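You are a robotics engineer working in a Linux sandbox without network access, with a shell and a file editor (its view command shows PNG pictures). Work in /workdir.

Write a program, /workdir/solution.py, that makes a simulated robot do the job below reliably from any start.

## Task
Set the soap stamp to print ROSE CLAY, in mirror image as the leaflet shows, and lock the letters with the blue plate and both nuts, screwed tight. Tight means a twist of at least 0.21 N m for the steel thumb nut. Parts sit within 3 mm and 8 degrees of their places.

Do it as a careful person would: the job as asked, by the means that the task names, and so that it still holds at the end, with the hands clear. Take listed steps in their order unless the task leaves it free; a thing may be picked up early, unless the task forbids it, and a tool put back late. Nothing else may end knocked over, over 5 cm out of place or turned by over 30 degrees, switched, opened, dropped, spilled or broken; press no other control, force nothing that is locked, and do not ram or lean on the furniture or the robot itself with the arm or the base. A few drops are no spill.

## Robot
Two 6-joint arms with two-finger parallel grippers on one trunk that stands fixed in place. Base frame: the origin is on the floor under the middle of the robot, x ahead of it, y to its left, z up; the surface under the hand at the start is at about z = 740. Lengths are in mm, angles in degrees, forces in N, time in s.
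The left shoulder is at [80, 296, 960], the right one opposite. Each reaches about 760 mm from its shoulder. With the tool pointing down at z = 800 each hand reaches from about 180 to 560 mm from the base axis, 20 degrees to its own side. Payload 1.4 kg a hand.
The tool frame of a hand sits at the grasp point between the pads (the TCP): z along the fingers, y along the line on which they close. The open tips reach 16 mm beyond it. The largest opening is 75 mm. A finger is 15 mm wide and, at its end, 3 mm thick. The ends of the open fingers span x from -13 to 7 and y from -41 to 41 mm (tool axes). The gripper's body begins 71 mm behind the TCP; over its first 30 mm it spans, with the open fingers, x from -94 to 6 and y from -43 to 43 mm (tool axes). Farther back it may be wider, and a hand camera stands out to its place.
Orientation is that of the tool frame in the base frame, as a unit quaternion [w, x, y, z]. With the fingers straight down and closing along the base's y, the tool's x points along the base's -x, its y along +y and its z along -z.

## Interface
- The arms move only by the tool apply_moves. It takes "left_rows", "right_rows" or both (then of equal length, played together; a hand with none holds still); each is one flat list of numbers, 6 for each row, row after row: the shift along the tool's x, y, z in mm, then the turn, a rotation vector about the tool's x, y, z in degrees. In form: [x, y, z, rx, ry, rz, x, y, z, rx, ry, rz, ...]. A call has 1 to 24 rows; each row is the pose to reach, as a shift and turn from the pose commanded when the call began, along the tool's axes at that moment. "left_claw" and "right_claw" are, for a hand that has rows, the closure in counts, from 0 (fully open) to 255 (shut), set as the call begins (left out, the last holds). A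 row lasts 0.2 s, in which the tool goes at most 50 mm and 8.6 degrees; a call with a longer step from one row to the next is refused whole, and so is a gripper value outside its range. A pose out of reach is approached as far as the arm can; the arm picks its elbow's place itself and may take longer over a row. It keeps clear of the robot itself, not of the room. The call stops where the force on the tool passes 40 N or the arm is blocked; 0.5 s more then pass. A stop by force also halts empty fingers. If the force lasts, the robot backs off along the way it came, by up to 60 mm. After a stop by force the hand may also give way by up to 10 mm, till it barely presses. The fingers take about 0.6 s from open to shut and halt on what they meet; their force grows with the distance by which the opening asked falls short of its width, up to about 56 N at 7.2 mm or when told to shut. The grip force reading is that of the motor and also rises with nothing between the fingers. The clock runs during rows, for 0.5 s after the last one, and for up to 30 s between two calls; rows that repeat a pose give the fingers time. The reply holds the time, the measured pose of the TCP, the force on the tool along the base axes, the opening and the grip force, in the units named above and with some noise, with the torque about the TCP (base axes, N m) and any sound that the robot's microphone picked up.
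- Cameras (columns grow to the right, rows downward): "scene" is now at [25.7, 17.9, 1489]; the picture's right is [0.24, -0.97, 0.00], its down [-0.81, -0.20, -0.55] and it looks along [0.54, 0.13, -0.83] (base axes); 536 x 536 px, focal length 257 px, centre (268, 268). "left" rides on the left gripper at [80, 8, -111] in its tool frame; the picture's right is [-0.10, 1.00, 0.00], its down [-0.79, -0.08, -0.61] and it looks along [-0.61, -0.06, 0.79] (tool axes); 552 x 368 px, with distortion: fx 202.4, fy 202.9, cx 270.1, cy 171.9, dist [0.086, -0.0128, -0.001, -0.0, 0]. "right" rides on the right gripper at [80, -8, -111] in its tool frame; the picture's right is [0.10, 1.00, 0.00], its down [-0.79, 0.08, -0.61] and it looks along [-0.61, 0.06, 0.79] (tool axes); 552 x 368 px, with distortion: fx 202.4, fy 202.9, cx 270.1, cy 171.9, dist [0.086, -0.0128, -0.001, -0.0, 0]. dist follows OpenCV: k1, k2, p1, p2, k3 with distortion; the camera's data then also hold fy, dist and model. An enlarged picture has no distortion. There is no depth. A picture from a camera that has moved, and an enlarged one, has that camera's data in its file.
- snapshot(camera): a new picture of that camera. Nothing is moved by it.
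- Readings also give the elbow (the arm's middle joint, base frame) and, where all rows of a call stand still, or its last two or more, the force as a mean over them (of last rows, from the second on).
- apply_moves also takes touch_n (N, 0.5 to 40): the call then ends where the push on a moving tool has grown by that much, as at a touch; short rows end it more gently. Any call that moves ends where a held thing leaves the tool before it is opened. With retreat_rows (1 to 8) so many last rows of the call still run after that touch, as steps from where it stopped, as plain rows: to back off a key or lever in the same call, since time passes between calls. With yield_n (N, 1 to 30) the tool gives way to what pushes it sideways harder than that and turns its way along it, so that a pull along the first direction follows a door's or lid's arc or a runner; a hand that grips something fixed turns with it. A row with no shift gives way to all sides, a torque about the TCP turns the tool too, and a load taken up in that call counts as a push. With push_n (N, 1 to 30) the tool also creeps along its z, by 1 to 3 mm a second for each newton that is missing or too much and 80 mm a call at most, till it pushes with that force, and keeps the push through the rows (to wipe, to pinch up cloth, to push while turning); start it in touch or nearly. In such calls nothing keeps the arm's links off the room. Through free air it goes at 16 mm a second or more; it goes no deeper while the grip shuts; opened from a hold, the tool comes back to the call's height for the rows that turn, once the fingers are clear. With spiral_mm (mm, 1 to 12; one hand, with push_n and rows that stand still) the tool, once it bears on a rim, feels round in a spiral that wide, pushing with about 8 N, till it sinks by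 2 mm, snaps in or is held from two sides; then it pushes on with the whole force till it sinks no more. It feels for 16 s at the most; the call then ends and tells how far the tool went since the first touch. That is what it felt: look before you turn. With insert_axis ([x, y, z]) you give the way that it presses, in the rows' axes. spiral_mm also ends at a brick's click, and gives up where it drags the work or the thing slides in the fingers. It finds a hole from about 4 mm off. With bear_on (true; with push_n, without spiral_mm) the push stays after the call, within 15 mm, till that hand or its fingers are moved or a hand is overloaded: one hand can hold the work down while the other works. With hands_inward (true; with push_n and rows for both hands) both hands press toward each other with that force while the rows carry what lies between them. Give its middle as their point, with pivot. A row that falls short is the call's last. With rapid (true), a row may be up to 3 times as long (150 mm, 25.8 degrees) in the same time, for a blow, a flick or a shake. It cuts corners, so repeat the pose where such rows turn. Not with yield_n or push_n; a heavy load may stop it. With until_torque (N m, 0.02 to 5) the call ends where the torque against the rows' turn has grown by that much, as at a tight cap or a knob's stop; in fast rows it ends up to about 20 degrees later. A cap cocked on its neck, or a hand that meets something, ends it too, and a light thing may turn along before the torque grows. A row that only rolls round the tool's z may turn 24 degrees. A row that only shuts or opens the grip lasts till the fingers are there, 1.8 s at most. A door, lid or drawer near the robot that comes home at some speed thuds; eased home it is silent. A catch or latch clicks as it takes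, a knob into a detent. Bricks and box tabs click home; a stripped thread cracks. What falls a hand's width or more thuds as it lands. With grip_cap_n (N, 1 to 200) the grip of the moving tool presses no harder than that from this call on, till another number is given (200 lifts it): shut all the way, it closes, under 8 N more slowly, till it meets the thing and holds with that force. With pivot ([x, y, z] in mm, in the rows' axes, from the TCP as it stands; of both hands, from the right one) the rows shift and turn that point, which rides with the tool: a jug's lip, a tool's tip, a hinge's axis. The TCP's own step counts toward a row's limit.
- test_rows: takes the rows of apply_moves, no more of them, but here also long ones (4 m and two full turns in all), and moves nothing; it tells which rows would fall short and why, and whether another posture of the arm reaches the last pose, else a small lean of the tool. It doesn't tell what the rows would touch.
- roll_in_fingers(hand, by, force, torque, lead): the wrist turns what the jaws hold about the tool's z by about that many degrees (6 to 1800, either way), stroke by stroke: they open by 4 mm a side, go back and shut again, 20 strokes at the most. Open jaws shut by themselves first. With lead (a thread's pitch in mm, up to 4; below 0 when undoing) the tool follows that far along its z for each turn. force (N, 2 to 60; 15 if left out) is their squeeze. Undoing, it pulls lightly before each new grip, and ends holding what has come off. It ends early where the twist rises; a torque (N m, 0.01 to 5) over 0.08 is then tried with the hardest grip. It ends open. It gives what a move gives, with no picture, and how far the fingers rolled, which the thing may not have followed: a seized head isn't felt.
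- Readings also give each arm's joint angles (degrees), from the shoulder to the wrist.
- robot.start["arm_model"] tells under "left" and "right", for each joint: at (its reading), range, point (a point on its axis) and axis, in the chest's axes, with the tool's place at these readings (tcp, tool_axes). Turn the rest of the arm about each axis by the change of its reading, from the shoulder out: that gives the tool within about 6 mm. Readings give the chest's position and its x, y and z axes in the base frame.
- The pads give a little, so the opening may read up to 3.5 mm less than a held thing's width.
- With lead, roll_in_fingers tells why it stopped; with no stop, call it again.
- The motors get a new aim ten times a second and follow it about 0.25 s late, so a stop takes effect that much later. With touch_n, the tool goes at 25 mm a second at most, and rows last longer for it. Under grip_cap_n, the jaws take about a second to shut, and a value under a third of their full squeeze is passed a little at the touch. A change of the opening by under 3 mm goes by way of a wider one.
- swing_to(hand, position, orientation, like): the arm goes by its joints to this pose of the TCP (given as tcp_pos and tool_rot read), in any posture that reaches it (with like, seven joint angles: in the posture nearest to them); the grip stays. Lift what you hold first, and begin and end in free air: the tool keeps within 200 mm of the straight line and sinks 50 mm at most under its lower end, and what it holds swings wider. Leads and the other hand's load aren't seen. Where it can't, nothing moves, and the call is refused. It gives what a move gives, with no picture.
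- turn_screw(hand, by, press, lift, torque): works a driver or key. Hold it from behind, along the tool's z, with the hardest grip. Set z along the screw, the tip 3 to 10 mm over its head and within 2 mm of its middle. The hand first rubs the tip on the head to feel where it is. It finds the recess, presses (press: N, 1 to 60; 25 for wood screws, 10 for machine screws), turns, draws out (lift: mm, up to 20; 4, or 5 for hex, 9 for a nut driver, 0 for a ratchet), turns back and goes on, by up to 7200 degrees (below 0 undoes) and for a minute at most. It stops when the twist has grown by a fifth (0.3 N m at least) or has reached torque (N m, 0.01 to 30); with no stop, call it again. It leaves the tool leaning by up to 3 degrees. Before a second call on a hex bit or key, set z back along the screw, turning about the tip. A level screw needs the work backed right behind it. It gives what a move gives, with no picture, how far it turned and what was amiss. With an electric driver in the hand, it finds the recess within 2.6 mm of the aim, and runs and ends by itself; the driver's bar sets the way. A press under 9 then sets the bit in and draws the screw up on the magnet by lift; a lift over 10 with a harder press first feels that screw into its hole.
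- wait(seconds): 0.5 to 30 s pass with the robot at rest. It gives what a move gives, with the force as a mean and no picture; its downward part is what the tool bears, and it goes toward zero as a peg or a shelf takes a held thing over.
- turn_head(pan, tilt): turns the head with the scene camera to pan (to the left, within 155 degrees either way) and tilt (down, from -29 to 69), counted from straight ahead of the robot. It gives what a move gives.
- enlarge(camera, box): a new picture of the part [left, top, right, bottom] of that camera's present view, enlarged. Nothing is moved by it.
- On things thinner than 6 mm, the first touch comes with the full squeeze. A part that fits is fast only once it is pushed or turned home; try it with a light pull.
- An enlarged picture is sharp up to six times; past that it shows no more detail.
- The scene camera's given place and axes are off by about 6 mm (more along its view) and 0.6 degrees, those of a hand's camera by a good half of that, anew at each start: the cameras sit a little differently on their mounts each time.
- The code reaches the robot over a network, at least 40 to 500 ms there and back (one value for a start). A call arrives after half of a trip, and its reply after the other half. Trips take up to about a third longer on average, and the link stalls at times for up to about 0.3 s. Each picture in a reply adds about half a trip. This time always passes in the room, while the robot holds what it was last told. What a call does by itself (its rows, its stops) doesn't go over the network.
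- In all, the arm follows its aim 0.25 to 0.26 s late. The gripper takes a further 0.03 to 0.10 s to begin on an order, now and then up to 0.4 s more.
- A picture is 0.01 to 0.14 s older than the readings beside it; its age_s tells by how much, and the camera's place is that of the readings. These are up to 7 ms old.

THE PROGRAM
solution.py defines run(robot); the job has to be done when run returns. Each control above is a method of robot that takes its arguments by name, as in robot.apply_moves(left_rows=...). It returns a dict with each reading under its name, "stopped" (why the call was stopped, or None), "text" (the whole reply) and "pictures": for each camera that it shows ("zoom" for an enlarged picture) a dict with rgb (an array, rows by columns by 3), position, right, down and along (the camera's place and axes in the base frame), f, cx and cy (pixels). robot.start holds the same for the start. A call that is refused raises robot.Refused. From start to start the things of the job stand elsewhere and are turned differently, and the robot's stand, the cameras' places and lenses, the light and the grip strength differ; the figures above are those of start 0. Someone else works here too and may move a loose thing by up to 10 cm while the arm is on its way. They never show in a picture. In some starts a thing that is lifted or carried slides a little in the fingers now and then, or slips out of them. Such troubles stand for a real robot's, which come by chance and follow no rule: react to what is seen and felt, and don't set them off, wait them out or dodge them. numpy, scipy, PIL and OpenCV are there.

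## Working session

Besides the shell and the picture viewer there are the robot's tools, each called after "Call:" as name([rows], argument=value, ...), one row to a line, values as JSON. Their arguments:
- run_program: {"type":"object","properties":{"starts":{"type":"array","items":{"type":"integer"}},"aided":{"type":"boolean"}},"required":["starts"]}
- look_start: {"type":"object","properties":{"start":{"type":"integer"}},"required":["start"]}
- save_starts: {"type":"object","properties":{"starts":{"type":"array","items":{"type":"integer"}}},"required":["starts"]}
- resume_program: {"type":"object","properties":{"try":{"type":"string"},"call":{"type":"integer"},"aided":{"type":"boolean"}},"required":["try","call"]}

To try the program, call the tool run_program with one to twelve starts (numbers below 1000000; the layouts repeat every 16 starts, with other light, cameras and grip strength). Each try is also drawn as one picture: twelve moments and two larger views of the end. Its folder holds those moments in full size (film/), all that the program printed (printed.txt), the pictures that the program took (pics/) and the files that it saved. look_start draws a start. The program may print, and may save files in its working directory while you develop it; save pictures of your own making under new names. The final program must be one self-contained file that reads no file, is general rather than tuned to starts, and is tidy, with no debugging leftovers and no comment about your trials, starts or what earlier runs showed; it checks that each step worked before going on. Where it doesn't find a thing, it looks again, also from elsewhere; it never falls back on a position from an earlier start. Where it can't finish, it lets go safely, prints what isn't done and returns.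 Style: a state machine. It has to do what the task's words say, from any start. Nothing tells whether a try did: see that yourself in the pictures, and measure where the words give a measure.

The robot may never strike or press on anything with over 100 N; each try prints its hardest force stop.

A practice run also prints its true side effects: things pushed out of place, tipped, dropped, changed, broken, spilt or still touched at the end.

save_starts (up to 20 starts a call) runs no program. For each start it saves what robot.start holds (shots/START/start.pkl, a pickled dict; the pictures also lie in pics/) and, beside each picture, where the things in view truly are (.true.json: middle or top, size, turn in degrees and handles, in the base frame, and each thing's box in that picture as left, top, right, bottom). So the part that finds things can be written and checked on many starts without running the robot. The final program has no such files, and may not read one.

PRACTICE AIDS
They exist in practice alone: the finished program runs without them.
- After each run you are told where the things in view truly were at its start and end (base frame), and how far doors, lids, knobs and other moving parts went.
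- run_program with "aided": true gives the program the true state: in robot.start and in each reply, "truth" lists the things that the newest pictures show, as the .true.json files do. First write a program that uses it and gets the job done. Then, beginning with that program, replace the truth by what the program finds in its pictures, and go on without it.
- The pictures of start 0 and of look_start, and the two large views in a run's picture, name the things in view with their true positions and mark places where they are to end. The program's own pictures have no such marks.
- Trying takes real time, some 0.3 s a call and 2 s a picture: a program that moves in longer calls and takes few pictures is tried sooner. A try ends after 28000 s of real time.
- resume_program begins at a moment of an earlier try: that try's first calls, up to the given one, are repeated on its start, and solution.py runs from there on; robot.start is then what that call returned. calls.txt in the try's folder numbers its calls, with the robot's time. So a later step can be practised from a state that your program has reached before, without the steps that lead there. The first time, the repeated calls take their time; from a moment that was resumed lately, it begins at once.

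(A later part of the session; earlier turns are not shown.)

```bash
cd /workdir; ls -la . src dev runs | head -100; wc -l src/*.py; cat src/a_geom.py src/b_vision.py
```

```text
.:
total 68
drwxr-xr-x  8 agent agent  4096 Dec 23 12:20 .
drwxr-xr-x 22 root  root   4096 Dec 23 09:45 ..
drwxr-xr-x  2 agent agent  4096 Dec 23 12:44 dev
drwxr-xr-x  2 agent agent  4096 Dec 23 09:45 pics
drwxr-xr-x 21 agent agent  4096 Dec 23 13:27 runs
drwxr-xr-x 18 agent agent  4096 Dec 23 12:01 shots
-rw-r--r--  1 agent agent 33193 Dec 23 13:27 solution.py
drwxr-xr-x  2 agent agent  4096 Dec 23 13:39 src
drwxr-xr-x  3 agent agent  4096 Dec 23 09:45 start0

dev:
total 84
drwxr-xr-x 2 agent agent  4096 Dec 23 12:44 .
drwxr-xr-x 8 agent agent  4096 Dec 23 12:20 ..
-rw-r--r-- 1 agent agent  3221 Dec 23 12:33 base.py
-rw-r--r-- 1 agent agent  1218 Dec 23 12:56 devhead.py
-rw-r--r-- 1 agent agent   693 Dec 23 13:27 exp.py
-rw-r--r-- 1 agent agent  2367 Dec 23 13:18 exptools.py
-rw-r--r-- 1 agent agent  2554 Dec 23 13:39 h.py
-rw-r--r-- 1 agent agent  1748 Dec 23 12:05 kin.py
-rw-r--r-- 1 agent agent 38943 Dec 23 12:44 layouts.json
-rw-r--r-- 1 agent agent  1047 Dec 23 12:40 lm.py
-rw-r--r-- 1 agent agent    99 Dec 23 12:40 mkexp.sh
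-rw-r--r-- 1 agent agent   619 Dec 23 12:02 mont.py

runs:
total 84
drwxr-xr-x 21 agent agent 4096 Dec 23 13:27 .
drwxr-xr-x  8 agent agent 4096 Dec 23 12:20 ..
drwxr-xr-x  4 agent agent 4096 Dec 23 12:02 002_start0
drwxr-xr-x  4 agent agent 4096 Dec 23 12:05 003_start0
drwxr-xr-x  4 agent agent 4096 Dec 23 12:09 004_start1
drwxr-xr-x  4 agent agent 4096 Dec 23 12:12 005_start1
drwxr-xr-x  4 agent agent 4096 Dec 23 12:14 006_start1
drwxr-xr-x  4 agent agent 4096 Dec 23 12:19 007_start4
drwxr-xr-x  4 agent agent 4096 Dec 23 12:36 008_start11
drwxr-xr-x  4 agent agent 4096 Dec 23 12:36 008_start13
drwxr-xr-x  4 agent agent 4096 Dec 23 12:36 008_start14
drwxr-xr-x  4 agent agent 4096 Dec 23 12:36 008_start2
drwxr-xr-x  4 agent agent 4096 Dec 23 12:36 008_start5
drwxr-xr-x  4 agent agent 4096 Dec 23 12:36 008_start8
drwxr-xr-x  4 agent agent 4096 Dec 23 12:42 009_start1
drwxr-xr-x  4 agent agent 4096 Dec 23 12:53 010_start1
drwxr-xr-x  4 agent agent 4096 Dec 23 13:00 011_start1
drwxr-xr-x  4 agent agent 4096 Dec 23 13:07 012_start7
drwxr-xr-x  4 agent agent 4096 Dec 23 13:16 013_start7
drwxr-xr-x  4 agent agent 4096 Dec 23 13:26 014_start7
drwxr-xr-x  4 agent agent 4096 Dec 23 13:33 015_start7

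src:
total 56
drwxr-xr-x 2 agent agent  4096 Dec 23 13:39 .
drwxr-xr-x 8 agent agent  4096 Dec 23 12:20 ..
-rw-r--r-- 1 agent agent  1430 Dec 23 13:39 a_geom.py
-rw-r--r-- 1 agent agent 11862 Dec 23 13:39 b_vision.py
-rw-r--r-- 1 agent agent  5034 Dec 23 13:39 c_parts.py
-rw-r--r-- 1 agent agent 12352 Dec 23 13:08 d_arm.py
-rw-r--r-- 1 agent agent  8117 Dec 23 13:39 e_find.py
   72 src/a_geom.py
  224 src/b_vision.py
   98 src/c_parts.py
  251 src/d_arm.py
  155 src/e_find.py
  800 total
import copy
import itertools

import cv2
import numpy as np
from scipy.spatial.transform import Rotation


# ---------------------------------------------------------------- poses

X, Y, Z = np.eye(3)


def pose(place=(0, 0, 0), axes=None):
    T = np.eye(4)
    T[:3, 3] = place
    if axes is not None:
        T[:3, :3] = axes
    return T


def shift(x=0.0, y=0.0, z=0.0):
    return pose((x, y, z))


def turn(axis, degrees=1.0):
    return pose(axes=cv2.Rodrigues(np.radians(degrees) * np.asarray(axis, float))[0])


def inv(T):
    return pose(-T[:3, :3].T @ T[:3, 3], T[:3, :3].T)


def carry(T, points):
    return np.asarray(points, float) @ T[:3, :3].T + T[:3, 3]


def twist(T):
    """Shift (mm) and rotation vector (degrees) of a pose."""
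    return np.r_[T[:3, 3], Rotation.from_matrix(T[:3, :3]).as_rotvec(degrees=True)]


def untwist(six):
    return pose(six[:3], turn(six[3:])[:3, :3])


def flat(x, y, z, yaw):
    return shift(x, y, z) @ turn(Z, yaw)


def yaw_of(T):
    return np.degrees(np.arctan2(T[1, 0] - T[0, 1], T[0, 0] + T[1, 1]))


def tilt_of(T):
    return np.degrees(np.arccos(np.clip(T[2, 2], -1, 1)))


def wrap(angle, period=360.0):
    return (angle + period / 2) % period - period / 2


def norm(v):
    return np.linalg.norm(v, axis=-1)


def unit(v):
    return v / (norm(v)[..., None] + 1e-9)


def corners(low, high):
    return np.array(list(itertools.product(*zip(low, high))), float)


# ---------------------------------------------------------------- edge models

DARK, BRASS, RED, BLUE, ANY = range(5)
CONTRAST = np.array([[-.33, -.34, -.33], [1, 0, -1], [1, -1, 0], [-.8, 0, .8], [0, 0, 0]], np.float32)


class Shape:
    """Points on the edges of a part, each with the edge's direction, the way into the surface that it
    bounds, that surface's colour against what lies beyond, and the faces that must or must not be seen."""

    def __init__(self):
        self.rows = []

    def line(self, a, b, inward, colour, seen=Z, unseen=(0, 0, 0), pitch=3.0, trim=0.8, weight=1.0, tag=0):
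        a, b = np.array(a, float), np.array(b, float)
        length, along = norm(b - a), unit(b - a)
        count = max(1, int(round((length - 2 * trim) / pitch)))
        step = (length - 2 * trim) / count
        for i in range(count):
            self.rows.append(np.r_[a + along * (trim + step * (i + .5)), along * step, inward, seen, unseen,
                                   colour, weight, tag])

    def frame(self, centre, half_x, half_y, side, colour, **more):
        for sign in (1, -1):
            for out, along, reach, half in ((X, Y, half_x, half_y), (Y, X, half_y, half_x)):
                middle = np.array(centre, float) + sign * reach * out
                self.line(middle - half * along, middle + half * along, -side * sign * out, colour, **more)

    def ring(self, centre, radius, side, colour, count, **more):
        for a in np.arange(count) * 2 * np.pi / count:
            out, along = np.array([np.cos(a), np.sin(a), 0]), np.array([-np.sin(a), np.cos(a), 0])
            middle, half = np.array(centre, float) + radius * out, min(np.pi / count, .15) * radius
            self.line(middle - half * along, middle + half * along, -side * out, colour, trim=0, pitch=99, **more)

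    def done(self):
        rows = np.array(self.rows)
        self.at, self.along, self.inward, self.seen, self.unseen = (rows[:, i:i + 3] for i in range(0, 15, 3))
        self.colour, self.weight, self.tag = rows[:, 15].astype(int), rows[:, 16], rows[:, 17].astype(int)
        return self


# ---------------------------------------------------------------- pictures

class View:
    """A picture without distortion, in colours that make the table grey, with its camera's pose."""

    def __init__(self, picture, camera, white):
        self.rgb = np.asarray(picture['rgb'], np.float32) / white
        self.f, self.centre = picture['f'], np.array([picture['cx'], picture['cy']]) - 0.5
        self.camera = camera
        self.size = np.array(self.rgb.shape[1::-1])
        self.free = np.ones(self.rgb.shape[:2], np.uint8)

    def crop(self, low, high):
        low, high = np.clip(low, 0, self.size - 8).astype(int), np.clip(high, 8, self.size).astype(int)
        part, box = copy.copy(self), np.s_[low[1]:max(high[1], low[1] + 8), low[0]:max(high[0], low[0] + 8)]
        part.rgb, part.free, part.centre = self.rgb[box], self.free[box].copy(), self.centre - low
        part.size = np.array(part.free.shape[::-1])
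        return part

    def around(self, points, margin):
        at = self.project(points)
        return self.crop(at.min(0) - margin, at.max(0) + margin)

    def coloured(self, colour):
        """The mask of the pixels that have this colour."""
        r, g, b = cv2.GaussianBlur(self.rgb, (0, 0), 1.0).transpose(2, 0, 1) + 0.04
        red = r > 2.2 * g
        return ({BRASS: (r > 2.0 * b) & (g > 1.5 * b) & ~red, RED: red, BLUE: (b > 2.6 * r) & (b > 1.3 * g)}[colour]
                & (self.free > 0)).astype(np.uint8)

    def pixels(self, points):
        """Pixels of points given in the camera's frame."""
        return self.f * points[..., :2] / np.maximum(points[..., 2:], 1.0) + self.centre

    def project(self, points):
        return self.pixels(carry(inv(self.camera), points))

    def on_level(self, pixels, z):
        rays = np.concatenate([(pixels - self.centre) / self.f, np.ones(np.shape(pixels)[:-1] + (1,))], -1)
        rays = rays @ self.camera[:3, :3].T
        return self.camera[:3, 3] + rays * (z - self.camera[2, 3]) / np.minimum(rays[..., 2:], -1e-3)

    def paint(self, mask, points, value, grow=0):
        hull = cv2.convexHull(np.clip(self.project(points), -5000, 5000).round().astype(np.int32))
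        cv2.fillConvexPoly(mask, hull, value)
        if grow:
            cv2.polylines(mask, [hull], True, value, 2 * grow + 1)

    def hide(self, points, grow=2):
        """Leave out what the hull of these points covers."""
        self.paint(self.free, points, 0, grow)

    def shows(self, pixels, margin=3):
        inside = ((pixels > margin) & (pixels < self.size - 1 - margin)).all(-1)
        at = np.clip(pixels, 0, self.size - 1).round().astype(int)
        return inside & (self.free[at[..., 1], at[..., 0]] > 0)

    def sample(self, pixels, image=None):
        image = self.rgb if image is None else image
        points = np.asarray(pixels, np.float32).reshape(-1, 2)
        padded = np.vstack([points, np.zeros((-len(points) % 1024, 2), np.float32)]).reshape(-1, 1024, 2)
        got = cv2.remap(image, padded, None, cv2.INTER_LINEAR, borderMode=cv2.BORDER_REPLICATE)
        return got.reshape(-1, *image.shape[2:])[:len(points)].reshape(pixels.shape[:-1] + image.shape[2:])


def visible_edges(view, shape, T):
    """Indices, pixels, image directions and inward image normals of the edge points that the view shows."""
    C = inv(view.camera) @ T
    sight = unit(inv(C)[:3, 3] - shape.at)
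    points = carry(C, shape.at)
    at = view.pixels(points)
    index = np.flatnonzero(((shape.seen * sight).sum(1) > 0.03) & ((shape.unseen * sight).sum(1) <= 0)
                           & view.shows(at))
    at, points = at[index], points[index]
    along = view.pixels(points + shape.along[index] @ C[:3, :3].T) - at
    normal = unit(along[:, ::-1] * [-1, 1])
    inward = view.pixels(points + 0.1 * shape.inward[index] @ C[:3, :3].T) - at
    return index, at, along, normal * np.where((inward * normal).sum(1) < 0, -1, 1)[:, None]


def edge_strength(change, level, colour):
    """How well a change of colour across an edge, at this brightness, agrees with the expected one."""
    signed = np.einsum('n...c,nc->n...', change, CONTRAST[colour])
    unsigned = np.hypot(change.mean(-1), 1.5 * (change[..., 0] - change[..., 2]))
    either = (colour == ANY).reshape((-1,) + (1,) * (signed.ndim - 1))
    return np.where(either, unsigned, signed) / (level + 0.12)


def find_edges(view, at, along, normal, colour, reach):
    """Offset along the normal (pixels) and strength of the best edge near each point."""
    step = max(0.5, reach / 12)
    offsets = np.arange(-int(reach / step) - 4, int(reach / step) + 5) * step
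    spots = (at[:, None, None] + offsets[None, :, None, None] * normal[:, None, None]
             + np.linspace(-.45, .45, 7)[None, None, :, None] * along[:, None, None])
    profile = view.sample(spots).mean(2)
    change = (profile[:, 4:] + profile[:, 3:-1] - profile[:, 1:-3] - profile[:, :-4]) / 2
    offsets = offsets[2:-2]
    strength = edge_strength(change, profile.mean((1, 2))[:, None], colour)
    peak = (strength[:, 1:-1] >= strength[:, :-2]) & (strength[:, 1:-1] >= strength[:, 2:])
    best = 1 + (peak * np.sqrt(strength[:, 1:-1].clip(0)) * np.exp(-.5 * (offsets[1:-1] / reach) ** 2)).argmax(1)
    before, top, after = (strength[np.arange(len(at)), best + i] for i in (-1, 0, 1))
    nudge = (0.5 * (after - before) / np.maximum(2 * top - before - after, 1e-6)).clip(-1, 1)
    return offsets[best] + nudge * step, np.where((top >= before) & (top >= after), top, 0).clip(0)


class Fit:
    def __init__(self, T, support, count, information):
        self.T, self.support, self.count, self.information = T, support, count, information


def fit_edges(views, shape, start, spread, prior=None, reaches=(10, 6, 4, 2.5, 2, 2)):
    """The pose that lays the shape's edges on those of the pictures. The spread (mm and degrees in the
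    part's own axes) tells how far it may lie from the prior pose."""
    T, prior, stiffness = start, start if prior is None else prior, np.diag(1 / np.square(spread))
    support, count, information = 0.0, 0, np.zeros((6, 6))
    for reach in reaches:
        slopes, offsets, weights, notes = [], [], [], []
        for view in views:
            index, at, along, normal = visible_edges(view, shape, T)
            if len(index) == 0:
                continue
            offset, strength = find_edges(view, at, along, normal, shape.colour[index], reach)
            moved = [view.project(carry(T @ untwist(d), shape.at[index])) - at for d in 0.01 * np.eye(6)]
            slopes.append(np.stack([(m * normal).sum(1) * 100 for m in moved], 1))
            offsets.append(offset)
            weights.append(np.c_[shape.weight[index], strength ** 2 / (strength ** 2 + 0.04 ** 2)])
            notes.append((view, index, at, normal, offset, strength))  # DEV
        if not slopes:
            return Fit(start, 0.0, 0, information)
        J, offset, (importance, clarity) = np.vstack(slopes), np.concatenate(offsets), np.vstack(weights).T
        apart, step = twist(inv(T) @ prior), np.zeros(6)
        for width in np.geomspace(reach, max(0.6, reach / 4), 5):
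            w = importance * clarity / (1 + ((offset - J @ step) / width) ** 2) ** 2
            information = J.T @ (J * w[:, None]) / (width + 0.6) ** 2
            step = np.linalg.solve(information + stiffness, J.T @ (w * offset) / (width + 0.6) ** 2 + stiffness @ apart)
        T = T @ untwist(step)
        support = np.average(clarity * (np.abs(offset - J @ step) < 1.5), weights=importance)
        count = len(offset)
    fit = Fit(T, support, count, information)
    fit.notes = notes  # DEV
    return fit


def search_edges(view, shape, guesses, reach, blur=2.0):
    """Slide the shape's outline over the picture from each guess; the poses found, the best first."""
    smooth = cv2.GaussianBlur(view.rgb, (0, 0), blur)
    level = cv2.GaussianBlur(view.rgb.mean(2), (0, 0), 2 * blur)
    slope = np.dstack([cv2.Sobel(smooth, cv2.CV_32F, *d, scale=blur * 2.5 / 8) for d in ((1, 0), (0, 1))])
    slope *= (view.free / (level + 0.12))[..., None]
    steps = np.arange(-int(reach / blur), int(reach / blur) + 1) * blur
    slides = np.stack(np.meshgrid(steps, steps), -1).reshape(-1, 2)
    slides = slides[norm(slides) <= reach + 1e-6]
    everywhere = copy.copy(view)
    everywhere.free = np.ones_like(view.free)
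    found = []
    for T in guesses:
        index, at, _, normal = visible_edges(everywhere, shape, T)
        if len(index) < 8:
            continue
        keep = np.linspace(0, len(index) - 1, min(len(index), 120)).astype(int)
        index, at, normal = index[keep], at[keep], normal[keep].astype(np.float32)
        spots = (at[:, None] + slides[None]).round().astype(int)
        both = slope[spots[..., 1].clip(0, view.size[1] - 1), spots[..., 0].clip(0, view.size[0] - 1)]
        change = both[..., :3] * normal[:, None, :1] + both[..., 3:] * normal[:, None, 1:]
        strength = edge_strength(change, 0.88, shape.colour[index])
        score = np.average(strength / (np.abs(strength) + 0.15), 0, shape.weight[index])
        C = inv(view.camera) @ T
        C[:2, 3] += slides[score.argmax()] * C[2, 3] / view.f
        found.append((score.max(), view.camera @ C, T))
    return sorted(found, key=lambda f: -f[0])


def blobs(mask, smallest):
    """The pixels of each connected piece of a mask, the largest first."""
    count, labels, stats, _ = cv2.connectedComponentsWithStats(mask)
    pieces = []
    for i in sorted(range(1, count), key=lambda i: -stats[i, 4]):
        left, top, width, height, area = stats[i]
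        if area >= smallest:
            pieces.append(np.argwhere(labels[top:top + height, left:left + width] == i)[:, ::-1] + (left, top))
    return pieces
```

```bash
cd /workdir; cat src/c_parts.py src/d_arm.py
```

```text
# ---------------------------------------------------------------- the parts
# Each part's frame has its origin in the middle of its underside. The holder's red strip lies at its -y.

TABLE = 740.0
HOLDER_TOP, POCKET_DEPTH, STUD_X, STUD_TOP = 23.0, 12.0, 72.0, 37.0
FOOT_TOP, BLOCK_TOP, LETTER_TOP, PLATE_TOP, NUT_TOP, REST_TOP = 12.0, 29.3, 31.0, 6.0, 18.0, 16.0
POCKETS = {letter: np.array([28.5 - 19.0 * i, y]) for word, y in (('ROSE', 17.0), ('CLAY', -17.0))
           for i, letter in enumerate(word)}


def holder_shape():
    s, z = Shape(), HOLDER_TOP
    for centre in POCKETS.values():
        for out, along, reach, half in ((X, Y, 7.3, 9.3), (Y, X, 9.3, 7.3)):
            for side in (out, -out):
                for flare, drop, view in ((0.0, 0.7, dict(seen=-side)), (0.45, 0.0, dict(unseen=-side))):
                    middle = np.r_[centre, z - drop] + (reach + flare) * side
                    s.line(middle - half * along, middle + half * along, -side, DARK, pitch=4, tag=10+(drop>0), **view)
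    for a in (1, -1):
        s.line((a * 92, -38, z), (a * 92, 38, z), -a * X, ANY, pitch=4, tag=1)
        s.line((a * 92, -38, z), (a * 33, -38, z), Y, ANY, pitch=5, tag=2)
        s.line((a * 30, -32, z + 2), (a * 30, -38, z + 2), -a * X, RED, unseen=a * X, tag=30)
    s.line((-92, 38, z), (92, 38, z), -Y, ANY, pitch=5, tag=3)
    s.line((-30, -32, z + 2), (30, -32, z + 2), -Y, RED, unseen=Y, tag=31)
    s.line((-30, -32, z), (30, -32, z), Z, RED, seen=Y, tag=33)
    s.line((-30, -38, z + 2), (30, -38, z + 2), Y, RED, unseen=-Y, tag=32)
    return s.done()


def block_shape():
    s, fine = Shape(), dict(pitch=1.5, trim=1.0)
    s.frame((0, 0, BLOCK_TOP), 6.52, 6.52, 1, DARK, tag=1, **fine)
    for a in (1, -1):
        for out, along, reach, half in ((a * X, Y, 6.85, 8.85), (a * Y, X, 8.85, 6.85)):
            ends = [reach * out + b * half * along + 0.2 * Z for b in (1, -1)]
            s.line(*ends, Z, BRASS, seen=out, unseen=-Z, tag=2, **fine)
            s.line(*ends, -out, BRASS, seen=-Z, unseen=out, tag=3, **fine)
            ends = [6.85 * (out + b * along) + (BLOCK_TOP - 0.2) * Z for b in (1, -1)]
            s.line(*ends, -Z, BRASS, seen=out, unseen=Z, tag=4, **fine)
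        for b in (1, -1):
            for wide, low, high in ((8.85, 0, FOOT_TOP), (6.85, FOOT_TOP + 5, BLOCK_TOP)):
                ends = (a * 6.85, b * wide, low), (a * 6.85, b * wide, high)
                s.line(*ends, -b * Y, BRASS, seen=a * X, unseen=b * Y, tag=5+(low>0), **fine)
                s.line(*ends, -a * X, BRASS, seen=b * Y, unseen=a * X, tag=7+(low>0), **fine)
    return s.done()


def plate_shape(s=None, base=0.0):
    s, z = s or Shape(), base + PLATE_TOP
    for a in (1, -1):
        for height, view, into_x, into_y in ((z, 'unseen', -a * X, -a * Y), (base + 0.4, 'seen', Z, Z)):
            s.line((a * 88, -29, height), (a * 88, 29, height), into_x, BLUE, pitch=4, tag=1+10*(height<1), **{view: a * X})
            s.line((-88, a * 29, height), (88, a * 29, height), into_y, BLUE, pitch=4, tag=2+10*(height<1), **{view: a * Y})
        s.frame((0, a * 17, z), 37, 7.45, -1, BLUE, pitch=4, tag=3)
        s.ring((a * STUD_X, 0, z), 4.65, -1, BLUE, 12, tag=4)
    return s.done()


def covered_shape():
    """The holder with the plate on it."""
    s, z = Shape(), HOLDER_TOP
    for a in (1, -1):
        s.line((a * 92, -38, z), (a * 92, 38, z), -a * X, ANY, seen=(a * .87, 0, .5), pitch=4, tag=21)
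        s.line((a * 92, -38, z), (a * 33, -38, z), Y, ANY, seen=(0, -.6, .8), pitch=4, tag=22)
    s.line((-92, 38, z), (92, 38, z), -Y, ANY, seen=(0, .6, .8), pitch=4, tag=23)
    s.line((-30, -38, z + 2), (30, -38, z + 2), Y, RED, unseen=-Y, tag=32)
    return plate_shape(s, z)


def nut_shape():
    s = Shape()
    s.ring((0, 0, NUT_TOP), 13.7, 1, ANY, 40, tag=1)
    s.ring((0, 0, NUT_TOP), 4.41, -1, ANY, 20, tag=2)
    return s.done()


def finger_shape(opening):
    """The fingers as the hand's camera sees them, in the tool's frame."""
    s, h = Shape(), opening / 2
    for a in (1, -1):
        s.line((6.8, a * (h + 3.27), 11.6), (6.8, a * (h + 7.01), -9.4), -a * Y, DARK, seen=X, pitch=2, trim=0)
        s.line((6.8, a * (h + 8.83), -15.4), (6.8, a * (h + 15.47), -31.4), -a * Y, DARK, seen=X, pitch=2, trim=0)
        s.line((-8.7, a * h, 11.6), (-24.2, a * h, -10.4), a * Y, DARK, seen=-a * Y, pitch=3, trim=0)
        s.line((6.8, a * (h + .6), 14.6), (6.8, a * (h + 2), 14.6), -Z, DARK, seen=X, pitch=.7, trim=0, weight=4)
    return s.done()


def finger_hulls(opening):
    """Convex pieces of the two fingers, in the tool's frame."""
    cuts = [[(x, y, z) for x in (back, 7) for y in (opening / 2, opening / 2 + thick)]
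            for z, back, thick in ((15.5, -6, 2.7), (-11, -25, 7.5), (-46, -55, 22), (-71, -94, 24))]
    return [np.array(a + b) * (1, side, 1) for a, b in zip(cuts, cuts[1:]) for side in (1, -1)]


SHAPES = {'holder': holder_shape(), 'block': block_shape(), 'plate': plate_shape(), 'nut': nut_shape(),
          'covered': covered_shape()}


# ---------------------------------------------------------------- kinematics

JOINT_LIMITS = np.array([[-148, 173], [-88, 118], [24, 175], [-88, 88], [2, 178], [-118, 118]], float)
UPPER_ARM, FOREARM, FOREARM_BEND = 264.0, np.hypot(245, 60), np.degrees(np.arctan2(60, 245))
WRIST_LINK, TCP_IN_WRIST = 74.0, np.array([44.0, 0.0, 166.3])


def forward(side, q):
    """The tool's pose at these joint angles; side is 1 for the left arm and -1 for the right one."""
    return (shift(60, 300 * side, 960) @ turn(Z, -side * q[0]) @ shift(x=20) @ turn(Y, q[1]) @ shift(z=UPPER_ARM)
            @ turn(Y, q[2] - 90) @ shift(245, 0, 60) @ turn(Y, q[3] + 90) @ shift(z=WRIST_LINK)
            @ turn(X, side * (90 - q[4])) @ turn(Z, -side * q[5]) @ shift(*TCP_IN_WRIST))


def joints_for(side, T):
    """Joint angles for a tool pose, or None where it lies too far away."""
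    wrist = T[:3, 3] - T[:3, :3] @ TCP_IN_WRIST - (60, 300 * side, 960)
    azimuth = np.arctan2(wrist[1], wrist[0])
    out, across = np.array([np.cos(azimuth), np.sin(azimuth), 0]), np.array([-np.sin(azimuth), np.cos(azimuth), 0])
    along = T[:3, 2]
    lean, pitch = np.arcsin(np.clip(along @ across, -1, 1)), np.arctan2(-along[2], along @ out)
    ahead, up = wrist @ out - WRIST_LINK * np.cos(pitch) - 20, wrist[2] + WRIST_LINK * np.sin(pitch)
    span = np.hypot(ahead, up)
    if not 20 < span < UPPER_ARM + FOREARM:
        return None
    shoulder = np.arctan2(ahead, up) - np.arccos((UPPER_ARM ** 2 + span ** 2 - FOREARM ** 2) / (2 * UPPER_ARM * span))
    elbow = np.arccos((span ** 2 - UPPER_ARM ** 2 - FOREARM ** 2) / (2 * UPPER_ARM * FOREARM)) + np.radians(FOREARM_BEND)
    unrolled = -(out * np.sin(pitch) + Z * np.cos(pitch))
    roll = np.arctan2(T[:3, 0] @ np.cross(along, unrolled), T[:3, 0] @ unrolled)
    return np.degrees([-side * azimuth, shoulder, elbow, pitch - shoulder - elbow + np.pi / 2,
                       np.pi / 2 + side * lean, -side * roll])


def joint_room(side, T):
    """How many degrees the nearest joint is from its end at this pose; below zero when out of reach."""
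    q = joints_for(side, T)
    return -99.0 if q is None else min((q - JOINT_LIMITS[:, 0]).min(), (JOINT_LIMITS[:, 1] - q).min())


def downward(yaw, tilt=0.0):
    """Fingers down, closing across the heading yaw, and leaning so that they point that way by tilt."""
    return turn(Z, yaw) @ turn(Y, 180 - tilt)


def between(A, B, share):
    step = twist(inv(A) @ B)
    return A @ untwist(step * share)


# ---------------------------------------------------------------- an arm

class Link:
    """The robot's controls together with the latest readings."""

    def __init__(self, robot):
        self.robot, self.readings = robot, robot.start
        START.append(robot.start)  # DEV

    def __call__(self, control, **arguments):
        reply = getattr(self.robot, control)(**arguments)
        LOG.append((control, arguments, reply))  # DEV
        if 'clock' in reply:
            self.readings = reply
        return reply


def camera_pose(picture):
    u, _, v = np.linalg.svd(np.c_[picture['right'], picture['down'], picture['along']])
    return pose(picture['position'], u @ v)


def table_colour(picture):
    """The commonest bright, slightly warm colour of a picture."""
    rgb = np.asarray(picture['rgb'], np.float32)[::3, ::3].reshape(-1, 3)
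    bright = rgb[rgb.sum(1) > 0.75 * np.percentile(rgb.sum(1), 75)]
    bright = bright[bright.max(1) < 250] if (bright.max(1) < 250).sum() > 50 else bright
    return np.median(bright / bright.mean(1, keepdims=True), 0) * np.median(bright.mean(1))


class Errors:
    """How far the tool truly lies from its reading: a Gaussian process over offsets of the joints, of the
    base and of the hand, and a rest that changes slowly from pose to pose."""

    def __init__(self, side):
        self.side, self.seen, self.weights = side, [], None

    def features(self, T):
        wrist = T[:3, 3] - T[:3, :3] @ TCP_IN_WRIST
        out = unit((wrist - (60, 300 * self.side, 0)) * (1, 1, 0))
        across = np.cross(Z, out)
        link = unit(T[:3, 2] - across * (T[:3, 2] @ across))
        shoulder = np.array([60, 300 * self.side, 960])
        hinges = ((Z, shoulder, .8), (across, shoulder, .8), (across, shoulder + 264 * Z, .8),
                  (across, wrist - WRIST_LINK * link, 2), (np.cross(across, link), wrist, 2), (T[:3, 2], wrist, 2))
        columns = [size * np.r_[np.radians(np.cross(axis, T[:3, 3] - at)), axis] for axis, at, size in hinges]
        for axes, mm, degrees in ((np.eye(3), 5, .4), (T[:3, :3].T, 1.5, .5), ((out, across, Z), 5, 1.5)):
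            columns += [np.r_[mm * a, 0, 0, 0] for a in axes] + [np.r_[0, 0, 0, degrees * a] for a in axes]
        return np.array(columns).T, np.r_[T[:3, 3] / 120, T[:3, :3].ravel() / 1.2]

    @staticmethod
    def kernel(a, b):
        return a[0] @ b[0].T + np.exp(-.5 * np.sum((a[1] - b[1]) ** 2)) * np.diag([4, 4, 2.5, .2, .2, .2])

    def add(self, reading, error, spread):
        self.seen = self.seen[-59:] + [(self.features(reading), error, spread)]
        K = np.block([[self.kernel(a[0], b[0]) + (a[2] if a is b else 0) for b in self.seen] for a in self.seen])
        self.weights = np.linalg.solve(K, np.concatenate([s[1] for s in self.seen])).reshape(-1, 6)

    def at(self, reading):
        here = self.features(reading)
        return sum((self.kernel(here, s[0]) @ w for s, w in zip(self.seen, self.weights)), np.zeros(6)) \
            if self.seen else np.zeros(6)


class Arm:
    """One arm. Its poses are true ones: the readings put right by what its camera has seen."""

    def __init__(self, link, name):
        self.link, self.name, self.side = link, name, 1 if name == 'left' else -1
        picture = link('snapshot', camera=name)['pictures'][name]
        self.lens = picture['f'], np.array([picture['cx'], picture['cy']]), np.array(picture['rgb'].shape[1::-1])
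        self.mount = inv(self.reading) @ camera_pose(picture)
        self.white = table_colour(picture)
        self.aim = self.reading
        self.errors = Errors(self.side)

    def read(self, what):
        return self.link.readings[f'{self.name}_{what}']

    @property
    def reading(self):
        w, x, y, z = self.read('tool_rot')
        return pose(self.read('tcp_pos'), Rotation.from_quat([x, y, z, w]).as_matrix())

    @property
    def opening(self):
        return self.read('opening')

    @property
    def joints(self):
        return np.delete(self.read('joint angles'), 2)

    def true_pose(self, reading):
        error = self.errors.at(reading)
        return pose(reading[:3, 3] + error[:3], turn(error[3:])[:3, :3] @ reading[:3, :3])

    def reading_for(self, T):
        reading = T
        for _ in range(3):
            error = self.errors.at(reading)
            reading = pose(T[:3, 3] - error[:3], turn(-error[3:])[:3, :3] @ T[:3, :3])
        return reading

    @property
    def tool(self):
        return self.true_pose(self.reading)

    def learn(self, fit, known, doubt):
        """A part seen at the fit's pose is known to lie elsewhere, give or take the doubt along its axes."""
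        reading, tool = self.reading, known @ inv(fit.T) @ self.tool
        axes, lever = known[:3, :3], tool[:3, 3] - known[:3, 3]
        effect = np.block([[axes, np.radians(np.cross(axes.T, lever).T)], [np.zeros((3, 3)), axes]])
        spread = 4 * np.linalg.inv(fit.information + 1e-3 * np.eye(6)) + np.diag(np.square(doubt))
        say('   innovation', np.r_[tool[:3, 3] - self.tool[:3, 3], twist(tool @ inv(self.tool))[3:]])  # DEV
        self.errors.add(reading, np.r_[tool[:3, 3] - reading[:3, 3], twist(tool @ inv(reading))[3:]],
                        effect @ spread @ effect.T)

    def play(self, aims, opening=None, **options):
        """Run through these aims (in terms of the readings), one row each."""
        if opening is not None:
            options[f'{self.name}_claw'] = int(round(np.clip(255 * (1 - opening / 75), 0, 255)))
        calls = -(-len(aims) // 24)
        for part in np.array_split(np.arange(len(aims)), calls):
            rows = [float(v) for i in part for v in twist(inv(self.aim) @ aims[i])]
            reply = self.link('apply_moves', **{f'{self.name}_rows': rows}, **options)
            self.aim = aims[part[-1]]
            trace(self, reply)  # DEV
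            if reply['stopped'] or 'push_n' in options or 'out of reach' in reply['text']:
                self.aim = self.reading
                break
        return reply

    def line(self, start, end, step=45.0):
        size = twist(inv(start) @ end)
        count = int(max(1, np.ceil(norm(size[:3]) / step), np.ceil(norm(size[3:]) / 8.0)))
        return [between(start, end, (i + 1) / count) for i in range(count)]

    def raised(self, T, height):
        """The pose at no less than this height, drawn in toward the shoulder as far as the joints need."""
        T = shift(z=max(0.0, height - T[2, 3])) @ T
        inward = unit(((60, 300 * self.side, 0) - T[:3, 3]) * (1, 1, 0))
        drawn = [shift(*(inward * d)) @ T for d in range(0, 200, 3)]
        return next((P for P in drawn if joint_room(self.side, P) > 0.5), T)

    def arc(self, start, end, height):
        """Rows from one pose to another by way of the joints, no lower than this height."""
        a, b = joints_for(self.side, start), joints_for(self.side, end)
        if a is None or b is None:
            return self.line(start, end)
        fine = [self.raised(forward(self.side, a + (b - a) * s), height) for s in np.linspace(0, 1, 61)]
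        sizes = np.array([twist(inv(A) @ B) for A, B in zip(fine, fine[1:])])
        effort = np.r_[0, np.cumsum(np.maximum(norm(sizes[:, :3]) / 44, norm(sizes[:, 3:]) / 7.7) + 1e-6)]
        count = int(np.ceil(effort[-1]))
        at = np.interp(np.arange(1, count) * effort[-1] / count, effort, np.arange(61))
        return [between(fine[int(i)], fine[int(i) + 1], i % 1) for i in at] + [end]

    def move(self, T, step=45.0, rest=1, **options):
        end = self.reading_for(T)
        return self.play(self.line(self.aim, end, step) + [end] * rest, **options)

    def travel(self, T, height, rest=2, **options):
        """Up to this height, across and down to the pose."""
        end = self.reading_for(T)
        above = [self.raised(P, height) for P in (self.aim, end)]
        aims = self.line(self.aim, above[0]) + [above[0]] if above[0][2, 3] > self.aim[2, 3] + 1 else []
        aims += self.arc(above[0], above[1], height)
        if above[1][2, 3] > end[2, 3] + 1:
            aims += [above[1]] + self.line(above[1], end)
        return self.play(aims + [end] * rest, **options)

    def grip(self, opening, rest=3, **options):
        return self.play([self.aim] * rest, opening, **options)

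    def look(self, points, margin=8, hide_fingers=True):
        """An enlarged picture of the place where these points lie."""
        f, centre, size = self.lens
        seen = carry(inv(self.tool @ self.mount), points)
        pixels = f * seen[:, :2] / np.maximum(seen[:, 2:], 30) + centre
        low, high = np.maximum(pixels.min(0) - margin, 0), np.minimum(pixels.max(0) + margin, size)
        half = np.clip(((high - low) / size).max(), 1 / 6, 0.9) * size / 2
        middle = np.clip((low + high) / 2, half, size - half)
        box = [int(v) for v in np.r_[middle - half, middle + half].round()]
        picture = self.link('enlarge', camera=self.name, box=box)['pictures']['zoom']
        view = View(picture, self.tool @ self.mount, self.white)
        for hull in finger_hulls(self.opening) if hide_fingers else []:
            view.hide(carry(self.tool, hull))
        return view

    def find_fingers(self):
        """Put right where the camera sits on the hand, by its picture of the open fingers."""
        shape, tool = finger_shape(self.opening), self.tool
        view = self.look(carry(tool, shape.at), 14, hide_fingers=False)
        sight = self.mount[:3, 2]
        found = search_edges(view, shape, [tool @ shift(*(sight * d)) for d in range(-10, 7, 2)], 45)
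        fit = fit_edges([view], shape, found[0][1], [8, 8, 8, .05, .05, .05], prior=tool)
        if fit.support > 0.6:
            self.mount = inv(fit.T) @ view.camera
        say('fingers', self.name, twist(inv(tool) @ fit.T), fit.support)  # DEV
        return fit.support > 0.6
```

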